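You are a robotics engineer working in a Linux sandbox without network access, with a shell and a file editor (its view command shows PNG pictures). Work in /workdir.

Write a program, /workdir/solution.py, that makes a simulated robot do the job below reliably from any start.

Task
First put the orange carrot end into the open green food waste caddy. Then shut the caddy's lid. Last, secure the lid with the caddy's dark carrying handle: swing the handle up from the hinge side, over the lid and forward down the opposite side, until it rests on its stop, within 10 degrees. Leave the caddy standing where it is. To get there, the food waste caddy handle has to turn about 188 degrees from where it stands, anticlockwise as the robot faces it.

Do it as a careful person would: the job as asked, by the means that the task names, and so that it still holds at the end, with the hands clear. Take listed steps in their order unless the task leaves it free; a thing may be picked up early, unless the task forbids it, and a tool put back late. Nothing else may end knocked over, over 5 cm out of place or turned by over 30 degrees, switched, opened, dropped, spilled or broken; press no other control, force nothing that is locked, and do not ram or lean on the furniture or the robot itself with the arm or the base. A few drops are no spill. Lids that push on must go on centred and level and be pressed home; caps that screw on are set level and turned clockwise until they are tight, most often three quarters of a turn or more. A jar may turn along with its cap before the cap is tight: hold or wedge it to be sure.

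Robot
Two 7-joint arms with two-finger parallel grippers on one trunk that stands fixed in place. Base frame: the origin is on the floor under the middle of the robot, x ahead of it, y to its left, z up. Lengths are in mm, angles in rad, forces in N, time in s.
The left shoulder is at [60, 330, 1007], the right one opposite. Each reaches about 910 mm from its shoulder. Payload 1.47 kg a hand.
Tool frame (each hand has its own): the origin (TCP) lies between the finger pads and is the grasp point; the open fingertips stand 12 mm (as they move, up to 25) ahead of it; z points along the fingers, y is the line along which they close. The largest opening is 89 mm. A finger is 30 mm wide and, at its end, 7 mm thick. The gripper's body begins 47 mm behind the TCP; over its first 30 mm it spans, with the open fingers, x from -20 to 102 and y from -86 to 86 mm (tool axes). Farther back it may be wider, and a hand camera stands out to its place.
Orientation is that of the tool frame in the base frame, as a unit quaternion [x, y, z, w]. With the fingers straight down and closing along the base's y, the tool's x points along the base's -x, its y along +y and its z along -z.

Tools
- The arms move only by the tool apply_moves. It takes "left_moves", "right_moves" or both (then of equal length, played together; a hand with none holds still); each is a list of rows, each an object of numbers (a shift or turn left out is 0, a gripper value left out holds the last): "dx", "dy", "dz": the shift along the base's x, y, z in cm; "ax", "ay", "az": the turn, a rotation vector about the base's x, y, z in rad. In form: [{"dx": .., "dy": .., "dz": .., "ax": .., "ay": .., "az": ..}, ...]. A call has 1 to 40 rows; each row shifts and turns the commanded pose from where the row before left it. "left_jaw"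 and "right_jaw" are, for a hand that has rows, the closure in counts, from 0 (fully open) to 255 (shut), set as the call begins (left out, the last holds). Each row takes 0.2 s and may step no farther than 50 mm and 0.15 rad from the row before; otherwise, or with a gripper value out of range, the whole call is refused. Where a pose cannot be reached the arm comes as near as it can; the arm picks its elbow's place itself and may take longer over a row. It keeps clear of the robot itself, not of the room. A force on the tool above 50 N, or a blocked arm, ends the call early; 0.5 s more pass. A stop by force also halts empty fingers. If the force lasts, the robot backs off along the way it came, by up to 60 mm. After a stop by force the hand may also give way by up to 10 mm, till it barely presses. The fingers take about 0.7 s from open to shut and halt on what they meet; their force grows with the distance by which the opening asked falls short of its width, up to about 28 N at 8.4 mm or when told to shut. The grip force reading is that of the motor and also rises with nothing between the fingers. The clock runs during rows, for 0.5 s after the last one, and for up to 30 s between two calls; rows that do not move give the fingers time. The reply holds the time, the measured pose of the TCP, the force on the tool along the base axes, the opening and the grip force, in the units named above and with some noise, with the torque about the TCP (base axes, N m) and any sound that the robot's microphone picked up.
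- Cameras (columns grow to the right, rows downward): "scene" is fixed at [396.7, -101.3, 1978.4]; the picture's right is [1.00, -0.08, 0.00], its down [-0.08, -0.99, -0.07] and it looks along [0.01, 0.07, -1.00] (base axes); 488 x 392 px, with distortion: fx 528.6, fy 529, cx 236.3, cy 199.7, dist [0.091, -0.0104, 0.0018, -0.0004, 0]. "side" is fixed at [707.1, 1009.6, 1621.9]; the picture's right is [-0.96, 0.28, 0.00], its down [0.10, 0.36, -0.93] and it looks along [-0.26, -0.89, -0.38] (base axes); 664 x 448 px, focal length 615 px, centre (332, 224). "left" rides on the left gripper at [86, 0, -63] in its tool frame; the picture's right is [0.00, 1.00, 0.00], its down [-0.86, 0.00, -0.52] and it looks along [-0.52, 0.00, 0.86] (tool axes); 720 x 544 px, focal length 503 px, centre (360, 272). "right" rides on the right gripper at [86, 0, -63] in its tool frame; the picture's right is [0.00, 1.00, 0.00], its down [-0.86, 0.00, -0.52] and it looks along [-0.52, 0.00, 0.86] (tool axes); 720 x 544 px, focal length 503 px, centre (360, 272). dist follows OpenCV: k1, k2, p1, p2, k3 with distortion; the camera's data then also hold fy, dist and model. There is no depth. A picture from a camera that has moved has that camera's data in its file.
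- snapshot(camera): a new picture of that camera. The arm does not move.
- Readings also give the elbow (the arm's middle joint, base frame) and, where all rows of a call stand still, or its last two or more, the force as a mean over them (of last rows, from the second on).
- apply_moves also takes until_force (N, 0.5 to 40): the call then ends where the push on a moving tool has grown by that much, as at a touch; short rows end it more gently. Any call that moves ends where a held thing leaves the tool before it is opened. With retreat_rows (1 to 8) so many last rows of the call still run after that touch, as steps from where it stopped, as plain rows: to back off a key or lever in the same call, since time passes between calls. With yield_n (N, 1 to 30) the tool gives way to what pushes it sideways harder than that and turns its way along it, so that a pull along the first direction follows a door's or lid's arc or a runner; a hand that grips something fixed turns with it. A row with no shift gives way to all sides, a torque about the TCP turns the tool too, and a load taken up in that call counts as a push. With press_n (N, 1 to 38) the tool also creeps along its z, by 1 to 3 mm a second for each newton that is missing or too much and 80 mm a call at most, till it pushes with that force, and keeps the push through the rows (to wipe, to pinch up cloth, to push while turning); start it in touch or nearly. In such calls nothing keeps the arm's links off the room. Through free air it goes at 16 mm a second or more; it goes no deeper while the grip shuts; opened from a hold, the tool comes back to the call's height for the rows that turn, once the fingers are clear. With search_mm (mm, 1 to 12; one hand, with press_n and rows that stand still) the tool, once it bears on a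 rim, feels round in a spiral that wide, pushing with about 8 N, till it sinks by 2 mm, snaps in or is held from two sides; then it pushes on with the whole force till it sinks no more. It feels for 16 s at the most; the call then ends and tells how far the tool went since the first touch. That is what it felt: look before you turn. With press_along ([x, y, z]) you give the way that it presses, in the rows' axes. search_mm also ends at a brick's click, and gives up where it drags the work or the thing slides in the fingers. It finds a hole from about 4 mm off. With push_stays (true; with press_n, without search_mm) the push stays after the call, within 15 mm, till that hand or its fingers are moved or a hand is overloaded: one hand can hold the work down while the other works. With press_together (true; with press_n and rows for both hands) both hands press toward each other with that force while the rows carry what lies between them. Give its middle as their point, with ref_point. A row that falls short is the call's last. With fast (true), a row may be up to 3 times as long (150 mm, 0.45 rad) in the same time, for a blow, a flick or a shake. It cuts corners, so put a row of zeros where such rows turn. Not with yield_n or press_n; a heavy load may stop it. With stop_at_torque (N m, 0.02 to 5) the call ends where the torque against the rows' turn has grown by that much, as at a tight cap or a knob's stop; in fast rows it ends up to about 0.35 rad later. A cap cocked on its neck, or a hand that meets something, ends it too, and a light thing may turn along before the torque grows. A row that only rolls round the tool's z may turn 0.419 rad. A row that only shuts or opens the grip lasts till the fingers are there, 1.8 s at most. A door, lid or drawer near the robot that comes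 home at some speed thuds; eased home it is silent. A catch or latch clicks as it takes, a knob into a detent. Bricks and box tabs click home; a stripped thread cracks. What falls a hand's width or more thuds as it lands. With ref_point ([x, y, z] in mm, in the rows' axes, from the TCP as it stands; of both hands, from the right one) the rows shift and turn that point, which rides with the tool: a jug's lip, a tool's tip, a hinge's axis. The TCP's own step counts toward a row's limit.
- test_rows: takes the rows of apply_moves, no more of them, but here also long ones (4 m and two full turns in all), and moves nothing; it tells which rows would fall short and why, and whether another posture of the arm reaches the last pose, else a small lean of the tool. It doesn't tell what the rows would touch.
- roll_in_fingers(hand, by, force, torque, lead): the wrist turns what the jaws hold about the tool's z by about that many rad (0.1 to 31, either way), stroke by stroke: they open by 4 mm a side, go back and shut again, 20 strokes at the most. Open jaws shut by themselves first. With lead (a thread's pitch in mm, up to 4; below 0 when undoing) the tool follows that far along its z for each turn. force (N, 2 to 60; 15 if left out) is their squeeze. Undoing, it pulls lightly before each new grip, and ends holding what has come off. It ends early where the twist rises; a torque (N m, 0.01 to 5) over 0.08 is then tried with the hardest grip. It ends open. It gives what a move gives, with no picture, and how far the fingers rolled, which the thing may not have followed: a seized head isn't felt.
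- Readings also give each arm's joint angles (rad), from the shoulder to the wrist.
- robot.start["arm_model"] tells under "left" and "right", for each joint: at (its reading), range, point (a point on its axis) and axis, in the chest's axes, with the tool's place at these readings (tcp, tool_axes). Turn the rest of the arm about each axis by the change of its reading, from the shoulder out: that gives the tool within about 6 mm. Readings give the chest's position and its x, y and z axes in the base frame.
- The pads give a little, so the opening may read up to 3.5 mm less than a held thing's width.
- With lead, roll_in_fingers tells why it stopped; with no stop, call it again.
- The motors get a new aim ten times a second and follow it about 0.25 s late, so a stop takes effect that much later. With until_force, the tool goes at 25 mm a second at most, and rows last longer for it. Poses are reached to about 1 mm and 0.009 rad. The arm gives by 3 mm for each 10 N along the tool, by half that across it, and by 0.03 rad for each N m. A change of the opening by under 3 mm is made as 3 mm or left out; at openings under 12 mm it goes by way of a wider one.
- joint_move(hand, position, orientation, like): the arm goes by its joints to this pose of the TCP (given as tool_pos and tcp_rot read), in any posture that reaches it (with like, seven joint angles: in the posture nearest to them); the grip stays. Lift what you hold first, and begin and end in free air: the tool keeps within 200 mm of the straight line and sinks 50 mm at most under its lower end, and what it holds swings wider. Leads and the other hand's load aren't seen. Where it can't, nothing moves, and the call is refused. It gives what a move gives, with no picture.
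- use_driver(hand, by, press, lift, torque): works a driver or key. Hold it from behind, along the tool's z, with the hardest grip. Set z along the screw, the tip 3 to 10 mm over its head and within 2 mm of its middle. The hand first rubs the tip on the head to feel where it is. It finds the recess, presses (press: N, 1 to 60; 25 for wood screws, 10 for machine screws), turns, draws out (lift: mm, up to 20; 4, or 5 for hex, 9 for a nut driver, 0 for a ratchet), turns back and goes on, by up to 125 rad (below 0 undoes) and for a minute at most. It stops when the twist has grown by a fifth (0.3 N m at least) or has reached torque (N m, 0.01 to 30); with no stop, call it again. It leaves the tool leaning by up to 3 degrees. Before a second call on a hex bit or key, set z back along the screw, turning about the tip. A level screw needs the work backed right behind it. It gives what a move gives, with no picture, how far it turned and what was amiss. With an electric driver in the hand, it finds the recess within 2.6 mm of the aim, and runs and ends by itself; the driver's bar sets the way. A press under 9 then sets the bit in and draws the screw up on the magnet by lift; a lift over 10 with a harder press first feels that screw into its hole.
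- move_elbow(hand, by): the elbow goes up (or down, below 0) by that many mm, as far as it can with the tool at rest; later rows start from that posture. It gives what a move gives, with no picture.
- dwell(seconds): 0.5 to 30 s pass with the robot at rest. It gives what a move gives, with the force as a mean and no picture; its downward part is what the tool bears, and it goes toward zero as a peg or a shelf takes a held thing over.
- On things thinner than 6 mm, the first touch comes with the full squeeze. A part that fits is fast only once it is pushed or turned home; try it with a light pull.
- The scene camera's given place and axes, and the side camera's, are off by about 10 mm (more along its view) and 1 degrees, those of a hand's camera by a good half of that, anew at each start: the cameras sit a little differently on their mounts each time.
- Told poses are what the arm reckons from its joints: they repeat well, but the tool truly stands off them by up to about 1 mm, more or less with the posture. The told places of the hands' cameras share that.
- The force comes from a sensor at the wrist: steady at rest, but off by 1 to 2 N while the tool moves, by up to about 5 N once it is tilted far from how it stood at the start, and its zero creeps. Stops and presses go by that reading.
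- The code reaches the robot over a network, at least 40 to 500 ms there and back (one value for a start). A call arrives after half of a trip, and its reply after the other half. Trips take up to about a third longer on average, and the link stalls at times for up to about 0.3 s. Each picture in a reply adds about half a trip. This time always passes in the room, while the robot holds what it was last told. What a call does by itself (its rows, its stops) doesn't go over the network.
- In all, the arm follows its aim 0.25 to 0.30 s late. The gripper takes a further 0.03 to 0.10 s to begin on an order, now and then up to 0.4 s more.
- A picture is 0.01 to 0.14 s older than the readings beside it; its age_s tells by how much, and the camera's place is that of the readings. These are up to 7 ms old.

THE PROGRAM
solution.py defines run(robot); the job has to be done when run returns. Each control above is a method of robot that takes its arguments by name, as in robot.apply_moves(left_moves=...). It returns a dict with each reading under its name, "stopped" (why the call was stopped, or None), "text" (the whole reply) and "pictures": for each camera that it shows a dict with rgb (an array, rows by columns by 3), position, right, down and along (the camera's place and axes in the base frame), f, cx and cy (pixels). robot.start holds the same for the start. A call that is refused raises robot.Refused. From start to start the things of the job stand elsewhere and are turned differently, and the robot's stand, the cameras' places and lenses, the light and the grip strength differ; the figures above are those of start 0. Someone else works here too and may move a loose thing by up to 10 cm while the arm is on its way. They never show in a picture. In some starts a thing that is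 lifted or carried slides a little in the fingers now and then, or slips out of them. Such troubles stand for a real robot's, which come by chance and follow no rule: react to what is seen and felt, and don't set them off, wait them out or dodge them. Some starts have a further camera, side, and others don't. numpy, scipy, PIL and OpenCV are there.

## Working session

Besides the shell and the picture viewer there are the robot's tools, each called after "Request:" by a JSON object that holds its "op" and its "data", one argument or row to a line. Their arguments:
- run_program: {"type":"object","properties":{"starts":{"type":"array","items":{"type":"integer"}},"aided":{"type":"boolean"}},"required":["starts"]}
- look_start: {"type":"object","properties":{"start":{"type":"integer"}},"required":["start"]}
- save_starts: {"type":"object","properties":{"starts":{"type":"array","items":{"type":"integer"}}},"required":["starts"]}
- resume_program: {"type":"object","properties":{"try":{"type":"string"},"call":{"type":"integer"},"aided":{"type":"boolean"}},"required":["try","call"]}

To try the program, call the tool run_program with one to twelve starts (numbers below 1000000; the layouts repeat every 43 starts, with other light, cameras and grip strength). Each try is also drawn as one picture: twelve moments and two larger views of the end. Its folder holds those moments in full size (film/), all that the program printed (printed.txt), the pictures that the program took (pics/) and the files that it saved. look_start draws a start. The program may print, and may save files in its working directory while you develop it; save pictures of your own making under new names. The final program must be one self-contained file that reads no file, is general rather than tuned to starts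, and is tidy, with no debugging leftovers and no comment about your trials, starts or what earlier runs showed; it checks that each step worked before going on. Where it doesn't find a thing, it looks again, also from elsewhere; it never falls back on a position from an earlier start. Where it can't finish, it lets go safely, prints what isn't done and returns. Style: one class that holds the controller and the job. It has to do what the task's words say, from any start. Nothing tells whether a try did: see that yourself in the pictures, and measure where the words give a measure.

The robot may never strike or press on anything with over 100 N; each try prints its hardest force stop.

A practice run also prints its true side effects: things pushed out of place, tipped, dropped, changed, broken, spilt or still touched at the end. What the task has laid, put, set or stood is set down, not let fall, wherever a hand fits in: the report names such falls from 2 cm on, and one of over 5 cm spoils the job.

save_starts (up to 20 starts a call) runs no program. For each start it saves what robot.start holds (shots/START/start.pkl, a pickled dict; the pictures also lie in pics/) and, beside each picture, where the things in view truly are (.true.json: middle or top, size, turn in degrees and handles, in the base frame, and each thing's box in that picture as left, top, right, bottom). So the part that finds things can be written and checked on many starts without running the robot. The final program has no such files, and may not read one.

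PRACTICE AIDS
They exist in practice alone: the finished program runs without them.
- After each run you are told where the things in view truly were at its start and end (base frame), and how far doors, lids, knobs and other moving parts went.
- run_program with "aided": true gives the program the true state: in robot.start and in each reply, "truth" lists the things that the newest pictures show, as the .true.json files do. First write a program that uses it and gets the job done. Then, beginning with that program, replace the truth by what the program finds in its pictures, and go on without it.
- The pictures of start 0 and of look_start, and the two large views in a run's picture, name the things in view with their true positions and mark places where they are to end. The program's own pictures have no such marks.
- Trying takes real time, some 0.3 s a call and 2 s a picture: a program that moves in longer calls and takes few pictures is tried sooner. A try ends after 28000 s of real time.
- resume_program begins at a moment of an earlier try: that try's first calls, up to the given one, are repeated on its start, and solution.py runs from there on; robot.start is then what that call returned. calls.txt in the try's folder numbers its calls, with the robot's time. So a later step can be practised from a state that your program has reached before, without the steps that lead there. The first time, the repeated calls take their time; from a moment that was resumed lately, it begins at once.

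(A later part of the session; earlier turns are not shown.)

```bash
cd /workdir && cat inject.txt && cat dev.py && cat sol_dev.py && cat build.sh && wc -l job.py src/*
```

```text
{548: 'noside miss lid', 460: 'slip2', 467: 'noside slip3', 624: 'noside slip2'}import sys,time,pickle,os
sys.path.insert(0,'/workdir')
import numpy as np, job
from job import *
np.set_printoptions(precision=2,suppress=True,linewidth=220)
def tr(rep,n):
    T=rep.get('truth');T=T['things'] if isinstance(T,dict) else T
    return next((t for t in T or [] if t['name']==n),None)
class Dev(CaddyJob):
    pass
def wrap(name,show):
    f=getattr(CaddyJob,name)
    def g(self,*a,**k):
        t=time.process_time();r=f(self,*a,**k)
        try:m=show(self,r,*a,**k)
        except Exception as e:m=repr(e)
        if m is not None:print(f"[{self.state['clock']:6.1f}] {name} {m} ({time.process_time()-t:.1f}s)",flush=True)
        return r
    setattr(Dev,name,g)
def seen(s,r,*a,**k):
    m=f"{a} {r} o {s.origin} yaw {np.degrees(s.estimate[3]):.1f} lid {np.degrees(s.estimate[4]):.1f} sd {np.sqrt(np.diag(s.covariance)[:3])}"
    c=tr(s.state,'food waste caddy')
    if c:m+=f" | T {c['centre']} yaw {c['yaw']} lid {(tr(s.state,'food waste caddy lid') or {}).get('now')} h {(tr(s.state,'food waste caddy handle') or {}).get('now')}"
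    return m
wrap('look',seen)
wrap('best_plan',lambda s,r,hands,shape,*a,**k:f"{shape.__name__} {r.hand} cost {r.cost:.1f} fault {r.fault:.2f} v {r.values[:6]} q {r.posture}")
wrap('adapt',lambda s,r,p:'ok' if r else 'FAILED')
wrap('hop_along',lambda s,r,h,w:f"{h} {r} dq {np.abs(s.posture(h)-w[-1]).max():.2f} "+('' if r else f"STOP {s.state['stopped']}"))
wrap('plan_way',lambda s,r,h,g:'NO WAY' if r is None else None)
wrap('move',lambda s,r,h,p,*a,**k:f"{h} {r} miss {s.pose(h)[0]-p[-1]} F {s.reading(h,'ft_force')} w {s.reading(h,'grip_width')} stop {s.state['stopped']} {[l for l in s.state['text'].splitlines() if 'heard' in l]}")
wrap('spot_carrot',lambda s,r,*a:f"{r} {s.carrot} | T {(tr(s.state,'carrot end') or {}).get('centre')}")
wrap('measure_handle',lambda s,r,v:f"{r and np.degrees(r)}")
wrap('carrot_in_caddy',lambda s,r:r or None)
wrap('press_lid',lambda s,r:r)
def bottles(j,hand,Q,w):
    p,R,P,A=j.forward(hand,Q);g=gripper_balls(w);arm,r=j.arm_balls(hand,P,A)
    C=np.concatenate([p[:,None]+g[:,:3]@np.swapaxes(R,1,2),arm],1);r=np.r_[g[:,3],r];best=999
    for t in j.robot.bottles.values():
        x,y,z=np.moveaxis((C-t['centre'])@turn(np.radians(t['yaw'])*UP),-1,0)
        best=min(best,(outside_box(outside_outline(x,y,(56,30,25)),z-135)-r).min())
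    return best
def move(self,hand,places,axes,**k):
    q=self.posture(hand)[None];Q=[]
    for p,R in zip(places,axes):q=self.follow(hand,q,p[None],R[None],6);Q.append(q[0])
    r=Dev._move(self,hand,places,axes,**k);b=bottles(self,hand,np.array(Q),self.reading(hand,'grip_width'));dq=np.abs(self.posture(hand)-Q[-1]).max()
    if b<70:print('   BOTTLE move',round(b))
    if r and dq>.15:print('   POSTURE off',self.posture(hand)-Q[-1])
    return r
Dev._move=Dev.move;Dev.move=move
class Spy:
    def __init__(s,r):s.r=r;s.start=r.start;s.Refused=r.Refused;s.log=[];s.last=r.start;s.job=None;s.bottles={};s.note(r.start)
    def note(s,r):s.bottles.update({n:tr(r,n) for n in('spray bottle','limescale spray') if tr(r,n)})
    def __getattr__(s,n):
        f=getattr(s.r,n)
        def g(**k):
            try:r=f(**k)
            except s.Refused as e:print('   REFUSED',n,e);raise
            j=s.job;s.log.append((n,k,{a:b for a,b in r.items() if a!='pictures'},j.estimate.copy(),j.handle))
            s.note(r)
            if n=='snapshot':return r
            h=[l for l in r['text'].splitlines() if 'heard' in l]
            if h or 'press_n' in k:print('   ',len(s.log),n,k.get('press_n',''),h,*([r[x+'_tool_pos'][2] for x in HANDS if x+'_moves' in k]+[r[x+'_ft_force'] for x in HANDS if x+'_moves' in k]))
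            for nm in('food waste caddy','carrot end'):
                a,b=tr(s.last,nm),tr(r,nm)
                if a and b and (length(np.array(a['centre'])-b['centre'])>1.5 or nm[0]=='f' and abs(a['yaw']-b['yaw'])>1.5) and (nm[0]=='f' or not j.grip and min(r[x+'_finger_force'] for x in HANDS)>=0 and not any(25<r[x+'_grip_width']<45 for x in HANDS)):print('   MOVED',len(s.log),n,nm,a['centre'],a['yaw'],'->',b['centre'],b['yaw'])
            if n=='joint_move':
                hd=k['hand'];Q=np.linspace(s.last[hd+'_joint angles'],r[hd+'_joint angles'],8);p,R,P,A=(v[None] for v in j.forward(hd,Q))
                c=j.crowding(hd,j.path(p,R,r[hd+'_grip_width'],other=np.array(r[OTHER[hd]+'_joint angles'])),P,A)[0][0];dq=np.abs(Q[-1]-k['like']).max()
                if c.max()>0 or dq>.12:print('   HOP',len(s.log),'crowd',c,'dq',round(dq,2))
                b=bottles(j,hd,Q,r[hd+'_grip_width'])
                if b<70:print('   BOTTLE hop',len(s.log),round(b))
            s.last=r
            return r
        return g
def inject(s,modes):
    j=s.job;done=set()
    def once(m):
        if m in modes and m not in done:done.add(m);print('INJECT',m);return True
    lu=j.line_up
    def line_up(plan,*a,**k):
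        n=plan.shape.__name__
        if n=='pick_path' and once('carrot'):
            j.carrot=j.carrot+[-40,80,0];plan=j.best_plan([plan.hand],j.pick_path,PICK_BOUNDS)
        if n=='put_path' and once('slip'):
            j.state=s.apply_moves(**{plan.hand+'_moves':[{'dx':0.}]*5,plan.hand+'_jaw':120});j.state=s.apply_moves(**{plan.hand+'_moves':[{'dx':0.}]*5,plan.hand+'_jaw':255})
        if n=='put_path' and 'noput' in modes:return None
        if n=='<lambda>' and once('caddy'):
            j.estimate[:2]+=[-30,45];plan=j.plan(plan.hand,plan.shape,plan.bounds,36)
        return lu(plan,*a,**k)
    j.line_up=line_up
    ha=j.hop_along
    def hop_along(h,w):
        for m,k in(('slip2',60),('slip3',161)):
            if j.grip and once(m):
                ha(h,w[:k]);print('DROP at',j.pose(h)[0])
                j.state=s.apply_moves(**{h+'_moves':[{'dx':0.}]*5,h+'_jaw':120});j.state=s.apply_moves(**{h+'_moves':[{'dx':0.}]*5,h+'_jaw':255});return False
        return ha(h,w)
    j.hop_along=hop_along
    tc=j.trace
    def trace(path,steps,**k):
        n=len(path.place)
        if n==27 and steps==slice(None) and once('handle'):tc(path,slice(0,13),**k);j.move(path.hand,[path.place[12]-80*path.axes[12][:,2]],[path.axes[12]]);return True
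        if n==20 and steps==slice(None) and once('lid'):tc(path,slice(0,6),**k);return False
        if n==8 and steps==slice(0,4) and once('miss'):path=Record(**vars(path));path.place=path.place+45*path.axes[0][:,0]*[1,1,0]
        return tc(path,steps,**k)
    j.trace=trace
def run(robot):
    import contextlib
    s=Spy(robot);c=tr(robot.start,'food waste caddy');modes=eval(open('/workdir/inject.txt').read()).get(c and int(c['centre'][0]),'').split()
    if 'noside' in modes:s.start=dict(robot.start,pictures={k:v for k,v in robot.start['pictures'].items() if k!='side'})
    s.job=Dev(s);inject(s,modes)
    try:
        with open('dev.txt','w') as f,contextlib.redirect_stdout(f):print('MODES',modes);s.job.run()
    finally:pickle.dump(({k:v for k,v in robot.start.items() if k!='pictures'},s.log),open('log.pkl','wb'))
import sys
sys.path.insert(0,'/workdir')
from dev import run
#!/bin/sh
cd /workdir; cat src/*.py > job.py
  1192 job.py
   182 src/a_head.py
    47 src/b_init.py
   297 src/b_see.py
   345 src/c_plan.py
   321 src/d_job.py
  2384 total
```

```bash
cd /workdir && sed -n 1,420p job.py
```

```text
"""Put the carrot end into the food waste caddy, shut the lid and swing the handle over it.

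Lengths are in mm, angles in rad, forces in N. The caddy's frame has its origin on the counter
under the caddy's middle, x toward the side opposite the hinge, y along the hinge and z up.
"""
from types import SimpleNamespace as Record

import cv2
import numpy as np
from scipy.spatial.transform import Rotation

HANDS, OTHER = ("left", "right"), {"left": "right", "right": "left"}
AHEAD, ASIDE, UP = np.eye(3)
DEGREE = np.pi / 180

# The caddy. Outlines are rounded rectangles: half depth, half width, corner radius.
BASE, WALL_TOP, RIM = (76.3, 89.3, 33.5), (88.3, 100.7, 33.0), (95.0, 108.0, 41.0)
FLOOR_Z, RIM_UNDER_Z, RIM_Z, WALL_THICKNESS = 4.0, 180.0, 188.0, 3.0
LID_PIVOT, LID = np.array([-95.0, 0.0, 189.0]), (96.0, 107.8, 40.0)
LID_MIDDLE, LID_FACES, TAB = 95.3, (1.3, 11.4), (102.2, 33.0, 3.0)
LID_OPEN = 108 * DEGREE
HANDLE_PIVOT, HANDLE, STRAP = np.array([0.0, 0.0, 160.0]), (127.0, 116.0, 16.0), (3.0, 7.5)
HANDLE_BACK, HANDLE_STOP = 184 * DEGREE, -4 * DEGREE
CARROT_WIDTH, CARROT_HEIGHT = 33.0, 24.0
WORKTOP_HEIGHT, CROCKERY_HEIGHT, BOTTLE_HEIGHT = 900.0, 110.0, 295.0

# The robot. Capsules are two ends and a radius.
FULL_OPENING, PICK_OPENING, RELEASE_OPENING = 88.8, 70.0, 43.0
CAGE_OPENING, CAGE_REACH, CAGE_SLACK = 44.0, 15.0, 5.5
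CAMERA_PLACE = np.array([86.0, 0.0, -63.0])
CAMERA_AXES = np.array([[0.0, 1.0, 0.0], [-0.857, 0.0, -0.515], [-0.515, 0.0, 0.857]])
MAST = [((-85, 0, 740), (-85, 0, 1700), 40), ((-40, -50, 1730), (-40, 50, 1730), 90)]
ROOM_LOW, ROOM_HIGH = np.array([-260.0, -640.0, 0.0]), np.array([1100.0, 640.0, 1720.0])
PARKED = np.array([-0.35, -0.75, 0.0, 1.85, 0.0, 1.9, 0.0])
HANDY_REACH, FINGER_BALLS = 550.0, 24

# Least share of green and of orange in a pixel's colour.
GREEN, ORANGE = 0.035, 0.13

# The parts that swing, and the bounds of each path's parameters.
LID_SWING = Record(name="lid", pivot=LID_PIVOT, corner=(179.5, 96.0, 6.4), steps=12,
                   thickness=10, last=(6 * DEGREE, 25 * DEGREE), rests=False)
HANDLE_SWING = Record(name="handle", pivot=HANDLE_PIVOT, corner=(122.3, 111.3, 0.0), steps=19,
                      thickness=15, last=(HANDLE_STOP, HANDLE_STOP), rests=True)
ANY_TURN = (-4.0, 4.0)
PICK_BOUNDS = [ANY_TURN, (-1.0, 1.0), (0.2, 0.7)]
PUT_BOUNDS = [(-50, 50), (-62, 62), (-0.75, 0.75), (-0.75, 0.75), ANY_TURN] + [(-1, 1)] * 10
PRESS_BOUNDS = [ANY_TURN, (-0.65, 0.65), (-30, 30)]
CAGE_SIDEWAYS, CAGE_DIVE = (-0.8, 2.4), (-0.75, 0.75)
# How far before a corner a finger first meets the edge, by its angle to the corner's diagonal.
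CORNER_EDGE = np.radians([0, 25, 45, 64, 75, 85, 93]), [3, 4, 7.7, 13.3, 17.5, 22.6, 28]
CAGE_KNOTS = [CAGE_SIDEWAYS, CAGE_DIVE] * 3


def dot(a, b):
    return np.einsum("...i,...i->...", a, b)


def length(v):
    return np.sqrt(dot(v, v))


def unit(v):
    return v / (length(v)[..., None] + 1e-12)


def vectors(*parts):
    return np.stack(np.broadcast_arrays(*parts), -1).astype(float)


def turn(vector):
    """Rotation matrices of rotation vectors."""
    return Rotation.from_rotvec(vector.reshape(-1, 3)).as_matrix().reshape(vector.shape + (3,))


def turn_from_to(a, b):
    """The rotation vectors that take the axes a to the axes b."""
    change = b @ np.swapaxes(a, -1, -2)
    sine = (change[..., [2, 0, 1], [1, 2, 0]] - change[..., [1, 2, 0], [2, 0, 1]]) / 2
    cosine = (np.trace(change, axis1=-2, axis2=-1) - 1) / 2
    return unit(sine) * np.arctan2(length(sine), cosine)[..., None]


def tool_axes(z, y):
    """Tool axes, as columns, with the fingers along z and closing as nearly as can be along y."""
    z, y = np.broadcast_arrays(unit(z), y)
    y = unit(y - z * dot(y, z)[..., None])
    return np.stack([np.cross(y, z), y, z], -1)


def leaning(heading, lean_x, lean_y):
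    """Axes of a downward tool that closes across the heading, its tips leant toward x and y."""
    upright = tool_axes(-UP, vectors(-np.sin(heading), np.cos(heading), 0))
    return turn(vectors(lean_y, -lean_x, 0)) @ upright


def placed(point, axes, on_tool):
    """Where the TCP is when a point of the tool lies at the given point."""
    return point - (axes @ on_tool[..., None])[..., 0]


def blend(knots, t):
    """The parabola through three knots (axis 1) at t from 0 to 1."""
    weights = np.stack([(1 - t) * (1 - 2 * t), 4 * t * (1 - t), t * (2 * t - 1)], 1)
    return np.einsum("tk,nk...->nt...", weights, knots)


def swung(angle):
    """Radial and tangential direction of a part raised by this angle about the caddy's y."""
    return vectors(np.cos(angle), 0, np.sin(angle)), vectors(-np.sin(angle), 0, np.cos(angle))


def outside_box(u, v):
    """Signed distance from a box, given the signed distances from its two pairs of faces."""
    return np.hypot(np.maximum(u, 0), np.maximum(v, 0)) + np.minimum(np.maximum(u, v), 0)


def outside_outline(x, y, outline):
    depth, width, corner = outline
    return outside_box(np.abs(x) - depth + corner, np.abs(y) - width + corner) - corner


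def outside_capsule(points, a, b, radius):
    along = b - a
    share = np.clip(dot(points - a, along) / (dot(along, along) + 1e-9), 0, 1)
    return length(points - a - share[..., None] * along) - radius


def fingertip(opening):
    """How far the fingertips stand ahead of the TCP."""
    return np.interp(opening, [0, 33, 55, 70, FULL_OPENING], [25, 24.5, 21.5, 18, 12])


def gripper_balls(opening):
    """Balls that fill the gripper, the fingers first: tool x, y, z, radius and wanted gap."""
    half, tip = opening / 2, fingertip(opening)
    knuckle_y = np.interp(opening, [0, 33, FULL_OPENING], [53, 69, 88])
    knuckle_z = np.interp(opening, [0, 33, FULL_OPENING], [-42, -50, -70])
    finger = [(x, half + 3.5, tip - back, 3.5, 4) for x in (-12.5, 0, 12.5) for back in (2.5, 9)]
    finger += [(x, half + 6.5, tip - back, 6.5, 4) for x in (-9.5, 9.5) for back in (18, 30, 42)]
    links = [(0, half + 12, tip - 54, 15, 6), (0, (half + knuckle_y) / 2 - 2, knuckle_z + 8, 15, 6),
             (0, knuckle_y - 13, knuckle_z, 16, 6), (0, knuckle_y / 2 + 14, -80, 18, 6),
             (0, 24, -74, 28, 6), (0, 18, -105, 34, 6), (0, 10, -135, 38, 6), (0, 38, -168, 17, 6)]
    mounts = [(-51, 10, z, 10, 6) for z in (-91, -114)]
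    mounts += [(x, 5, z, 10, 6) for x, z in ((83, -75), (104, -86), (92, -94))]
    balls = [(x, side * y, z, radius, gap) for group in (finger, links + mounts)
             for side in (-1, 1) for x, y, z, radius, gap in group]
    balls += [(x, 0, z, 8, 6) for x, z in ((45, -120), (58, -111), (71, -102))]
    balls += [(0, 0, z, 41, 8) for z in (-165, -195, -225, -255)]
    return np.array(balls, float)


def caddy_solids(caddy):
    """Corner points of the caddy's convex parts, from its x, y, z, yaw and lid angle."""
    angle = np.linspace(0, np.pi / 2, 7) + np.pi / 2 * np.arange(4)[:, None]
    corners = np.array([[1, 1, 0], [-1, 1, 0], [-1, -1, 0], [1, -1, 0]])[:, None]

    def ring(outline, z, inset=0):
        depth, width, corner = outline
        centres = corners * [depth - corner, width - corner, 0]
        return (centres + (corner - inset) * vectors(np.cos(angle), np.sin(angle), 0) + z * UP).reshape(-1, 3)

    def slab(outline, low, high):
        return np.vstack([ring(outline, low, 2), ring(outline, low + 2),
                          ring(outline, high - 2), ring(outline, high, 2)])

    raised, turned = turn(-caddy[4] * ASIDE), turn(caddy[3] * UP)
    lid = [slab(LID, *LID_FACES), np.vstack([ring(TAB, 2), ring(TAB, 8)])]
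    parts = [slab(RIM, RIM_UNDER_Z, RIM_Z), np.vstack([ring(BASE, 0), ring(WALL_TOP, RIM_UNDER_Z)])]
    parts += [(part + LID_MIDDLE * AHEAD) @ raised.T + LID_PIVOT for part in lid]
    return [part @ turned.T + caddy[:3] for part in parts]


def sample(image, pixels):
    """Values of a one-channel picture between its pixels; NaN outside it."""
    flat = np.clip(pixels, -9, 9999).astype(np.float32).reshape(len(pixels), -1, 2)
    values = cv2.remap(image, flat, None, cv2.INTER_LINEAR, borderValue=np.nan)
    return values.reshape(pixels.shape[:-1])


class CaddyJob:
    """Sees the caddy and the carrot end, plans the arms' ways and does the job."""

    def __init__(self, robot):
        self.robot, self.state = robot, robot.start
        self.random = np.random.default_rng(0)
        self.arms = {hand: self.read_arm(hand) for hand in HANDS}
        self.fixed_cameras = [name for name in robot.start["pictures"] if name not in HANDS]
        # One estimate holds the caddy's x, y, z, yaw and lid angle and each camera's mounting error.
        # Until the caddy is seen, it says no more than: open, on a worktop, somewhere ahead.
        cameras = self.fixed_cameras + list(HANDS)
        self.slots = {name: np.arange(6) + 5 + 6 * index for index, name in enumerate(cameras)}
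        mount = np.array([9, 9, 14, 0.012, 0.012, 0.012])
        mounts = [mount * (0.55 if name in HANDS else 1) for name in cameras]
        spread = np.concatenate([[1000, 1000, 25, 10, 10]] + mounts)
        self.estimate = np.r_[HANDY_REACH, 0, WORKTOP_HEIGHT, 0, LID_OPEN, np.zeros(6 * len(cameras))]
        self.covariance = self.first_covariance = np.diag(spread ** 2)
        self.views, self.surveyed, self.tried = [], set(), {hand: [] for hand in HANDS}
        self.handle, self.carrot, self.work_area, self.grip = HANDLE_BACK, None, None, None

    @property
    def origin(self):
        return self.estimate[:3]

    @property
    def axes(self):
        return turn(self.estimate[3] * UP)

    @property
    def lid(self):
        return np.clip(self.estimate[4], 0, LID_OPEN)

    def read_arm(self, hand):
        model, chest = self.robot.start["arm_model"][hand], np.array(self.robot.start["chest position"])
        limits = np.array(model["range"], float)
        easy = limits.copy()
        easy[3], easy[5] = (0.35, 2.85), (-1.3, 2.55)
        return Record(at=np.array(model["at"]), range=limits, easy_range=easy,
                      points=chest + model["point"], directions=unit(np.array(model["axis"], float)),
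                      tcp=chest + model["tcp"], axes=np.array(model["tool_axes"], float).T)

    def reading(self, hand, name):
        return np.array(self.state[f"{hand}_{name}"], float)

    def posture(self, hand):
        return self.reading(hand, "joint angles")

    def pose(self, hand):
        return self.reading(hand, "tool_pos"), Rotation.from_quat(self.reading(hand, "tcp_rot")).as_matrix()

    # ------------------------------------------------------------------ seeing

    def view(self, name, picture):
        """A picture's colour maps together with its camera's data."""
        red, green, blue = np.moveaxis(cv2.GaussianBlur(picture["rgb"].astype(np.float32), (0, 0), 0.7), -1, 0)
        total, excess = red + green + blue + 30, green - 0.65 * red - 0.35 * blue
        orange = (red - green > ORANGE * total) & (np.abs(green - blue - 0.8 * (red - green)) < 0.4 * (red - green))
        view = Record(name=name, slot=self.slots[name], red=red, orange=orange, excess=excess, green=excess / total,
                      position=np.array(picture["position"], float),
                      axes=np.array([picture["right"], picture["down"], picture["along"]], float),
                      focal=np.array([picture["f"], picture.get("fy", picture["f"])], float),
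                      centre=np.array([picture["cx"], picture["cy"]], float) - 0.5,
                      distortion=np.array(picture.get("dist", np.zeros(5)), float))
        view.green[self.robot_mask(view) > 0] = np.nan
        return view

    def robot_mask(self, view):
        """Where in a picture the arms may hide the caddy."""
        mask = np.zeros(view.green.shape, np.uint8)
        farthest = self.project(view, self.origin + 150 * UP)[1] + 100
        for hand in HANDS:
            place, axes = self.pose(hand)
            gripper = gripper_balls(self.reading(hand, "grip_width"))
            arm, radii = self.arm_balls(hand, *self.forward(hand, self.posture(hand)[None])[2:])
            pixels, depths = self.project(view, np.vstack([place + gripper[:, :3] @ axes.T, arm[0]]))
            margin = 7 + 2 * np.sqrt(self.covariance[view.slot[0], view.slot[0]])
            for pixel, depth, radius in zip(pixels, depths, np.r_[gripper[:, 3], radii] + margin):
                if radius < depth < farthest and np.abs(pixel).max() < 3000:
                    cv2.circle(mask, pixel.astype(int).tolist(), int(radius * view.focal[0] / depth), 1, -1)
        return mask

    def camera(self, view, error=None):
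        """The camera's true place and axes (rows), given its mounting error."""
        error = self.estimate[view.slot] if error is None else error
        return view.position + error[:3] @ view.axes, turn(error[3:]) @ view.axes

    def project(self, view, points, error=None):
        """Pixels and depths of points."""
        position, axes = self.camera(view, error)
        x, y, depth = np.moveaxis((points - position) @ axes.T, -1, 0)
        x, y = x / np.maximum(depth, 1), y / np.maximum(depth, 1)
        k1, k2, p1, p2, k3 = view.distortion
        r = np.minimum(x * x + y * y, 1.5)
        gain = 1 + r * (k1 + r * (k2 + r * k3))
        bent = vectors(x * gain + 2 * p1 * x * y + p2 * (r + 2 * x * x),
                       y * gain + 2 * p2 * x * y + p1 * (r + 2 * y * y))
        return view.centre + view.focal * bent, depth

    def at_height(self, view, pixels, height):
        """The points at a height that pixels show; NaN where the ray does not get there."""
        position, axes = self.camera(view)
        bent = (np.reshape(pixels, (-1, 1, 2)) - view.centre) / view.focal
        flat = cv2.undistortPoints(bent, np.eye(3), view.distortion)[:, 0]
        rays = vectors(*flat.T, 1) @ axes
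        reach = np.where(rays[:, 2] < -0.05, (height - position[2]) / np.minimum(rays[:, 2], -0.05), np.nan)
        return position + reach[:, None] * rays

    def silhouette(self, view, solids, error=None, scale=1):
        """The caddy's mask in a picture, or None where the camera is too close to tell."""
        mask = np.zeros(view.green[::scale, ::scale].shape, np.uint8)
        pixels, depth = self.project(view, np.vstack(solids), error)
        if depth.min() < 30:
            return None
        for part in np.split(pixels, np.cumsum([len(solid) for solid in solids])[:-1]):
            cv2.fillConvexPoly(mask, cv2.convexHull(np.int32(part * 8 / scale)), 1, shift=3)
        return mask

    def outline(self, view, solids, error):
        """Points on the caddy's outline: the two corners each lies between, its share, its normal."""
        hulls, found, first = [], [], 0
        for solid in solids:
            pixels = self.project(view, solid, error)[0]
            order = cv2.convexHull(pixels.astype(np.float32), returnPoints=False)[:, 0]
            sides = np.roll(pixels[order], -1, 0) - pixels[order]
            hulls.append((order + first, pixels[order], sides, unit(sides[:, ::-1] * [1, -1])))
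            first += len(solid)
        for own, (order, corners, sides, normals) in enumerate(hulls):
            ends = np.r_[0, np.cumsum(length(sides))]
            along = np.arange(0, ends[-1], max(5, ends[-1] / 300))
            side = np.searchsorted(ends, along, "right") - 1
            share = (along - ends[side]) / length(sides[side])
            pixels = corners[side] + share[:, None] * sides[side]
            free = np.all((pixels > 4) & (pixels < np.array(view.green.shape[::-1]) - 5), 1)
            for other, (_, other_corners, _, other_normals) in enumerate(hulls):
                if other != own:
                    free &= dot((pixels + 2 * normals[side])[:, None] - other_corners, other_normals).max(1) > 1.5
            found.append([value[free] for value in (order[side], np.roll(order, -1)[side], share, normals[side])])
        return [np.concatenate(values) for values in zip(*found)]

    def edge_evidence(self, view, values, reach):
        """Normal equations for the caddy and one camera from green edges near the outline, and their fit."""
        solids = caddy_solids(values[:5])
        depth = self.project(view, np.vstack(solids), values[5:])[1]
        if depth.min() < 30:
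            return np.zeros((11, 11)), np.zeros(11), 0
        a, b, share, normals = self.outline(view, solids, values[5:])
        if len(a) < 10:
            return np.zeros((11, 11)), np.zeros(11), 0

        def drawn(values):
            corners = np.vstack(caddy_solids(values[:5]))
            return self.project(view, corners[a] + share[:, None] * (corners[b] - corners[a]), values[5:])[0]

        pixels, reach = drawn(values), max(3, reach * view.focal[0] / depth.mean())
        steps = np.array([1, 1, 1, 0.002, 0.002, 1, 1, 1, 0.002, 0.002, 0.002]) / 10
        effect = np.stack([dot(drawn(values + step) - pixels, normals) for step in np.diag(steps)], 1) / steps
        offsets = np.arange(-reach - 4, reach + 4.1, 0.5)
        across = pixels[:, None] + offsets[:, None] * normals[:, None]
        excess, green = sample(view.excess, across), sample(view.green, across)
        fall = np.nan_to_num(excess[:, 6:-10] - excess[:, 10:-6])
        border = (green[:, 3:-13] > GREEN + 0.005) & (np.maximum(green[:, 14:-2], green[:, 16:]) < GREEN - 0.005)
        offsets, rows = offsets[8:-8], np.arange(len(a))
        peak = (border * fall / (1 + (offsets / reach) ** 2)).argmax(1).clip(2, len(offsets) - 3)
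        before, top, after = (fall[rows, peak + shift] for shift in (-2, 0, 2))
        miss = offsets[peak] + np.clip(0.5 * (after - before) / np.maximum(2 * top - before - after, 0.1), -1, 1)
        weight = border[rows, peak] * (top > 3) / (1 + (2.5 * miss / reach) ** 2) / max(1.5, reach / 4) ** 2
        normal, gradient = effect.T @ (effect * weight[:, None]), effect.T @ (weight * miss)
        if view.name in HANDS:  # The arm's own small error differs from picture to picture.
            own = np.diag(np.repeat([0.6, 0.0015], 3) ** -2)
            absorbed = normal[:, 5:] @ np.linalg.inv(own + normal[5:, 5:])
            normal, gradient = normal - absorbed @ normal[5:], gradient - absorbed @ gradient[5:]
        return normal, gradient, np.sum((weight > 0) * np.exp(-miss ** 2))

    def explains(self, estimate):
        """Whether the caddy so placed is green in the latest views and little green adjoins it.

        One view may be outvoted, as other green things or a reflection can touch its outline.
        """
        filled, vote = 0, 0
        for view in self.views:
            mask = self.silhouette(view, caddy_solids(estimate[:5]), estimate[view.slot])
            visible = 0 if mask is None else mask[np.isfinite(view.green)].sum()
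            if visible < 1500:
                continue
            green = cv2.morphologyEx(np.uint8(view.green > GREEN), cv2.MORPH_OPEN, np.ones((3, 3)))
            labels = cv2.connectedComponents(green)[1]
            beyond = cv2.distanceTransform(1 - mask, cv2.DIST_L2, 3) > 2 + 0.008 * np.sqrt(mask.sum())
            stray = (np.isin(labels, labels[(green & mask) > 0]) & beyond).sum() / mask.sum()
            filled = max(filled, (green & mask).sum() / visible)
            weight = visible / mask.sum() * (0.5 if view.name in HANDS else 1)
            vote += weight * np.interp(stray, [0.01, 0.03, 0.1, 0.25], [1, -0.5, -0.8, -4])
        return filled > 0.55 and vote > 0

    def fit_caddy(self, guess, slack):
        """The estimate fitted to the latest views, or None if it does not explain them."""
        prior, covariance = np.r_[guess, self.estimate[5:]], self.covariance.copy()
        covariance[:5, :5] += np.diag(np.square(slack))
        estimate, trust = prior.copy(), np.linalg.inv(covariance)
        for reach in (60, 45, 32, 22, 15, 10, 7, 5, 3, 2, 2):
            normal, gradient, merit = trust.copy(), trust @ (prior - estimate), 0
            for view in self.views:
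                index = np.r_[0:5, view.slot]
                view_normal, view_gradient, edges = self.edge_evidence(view, estimate[index], reach)
                normal[np.ix_(index, index)] += view_normal
                gradient[index] += view_gradient
                merit += edges
            estimate += np.linalg.solve(normal, gradient)

        if not self.explains(estimate):
            return None
        merit -= (estimate - prior) @ trust @ (estimate - prior) / 2
        return Record(estimate=estimate, covariance=np.linalg.inv(normal), merit=merit)

    def search_caddy(self, yaw, lids):
        """The x, y, z, yaw (near this one) and lid angle (between these) that best cover the green."""
        views = [(view, view.green[::4, ::4] > GREEN, view.green[::4, ::4] <= GREEN) for view in self.views]
        views = [(view, green, other) for view, green, other in views if green.sum() > 100]
        if not views:
            return None
        spots = np.vstack([self.at_height(view, 4 * np.median(np.argwhere(green), 0)[::-1], self.origin[2] + 160)
                           for view, green, _ in views])
        if np.isnan(spots).all():
            return None

        def score(members, _):
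            members[:, 3:] = np.clip(members[:, 3:], [yaw - 0.8, lids[0]], [yaw + 0.8, lids[1]])
            overlap = np.zeros(len(members))
            for index, member in enumerate(members):
                solids = caddy_solids(member)
                for view, green, other in views:
                    mask = self.silhouette(view, solids, scale=4)
                    if mask is not None:
                        trust = 0.25 if view.name in HANDS else 1
                        overlap[index] += trust * (mask & green).sum() / (green.sum() + (mask & other).sum())
            return members, -overlap, overlap

        x, y, _ = np.nanmedian(spots, 0)
        population = self.random.normal([x, y, self.origin[2], yaw, 0], [45, 45, 0, 0.5, 0], (250, 5))
        population[:, 4] = self.random.uniform(lids[0] - 0.5, lids[1] + 0.5, 250)
        return self.evolve(population, np.array([25, 25, 0, 0.3, 0.1]), score, 5)[0]
```

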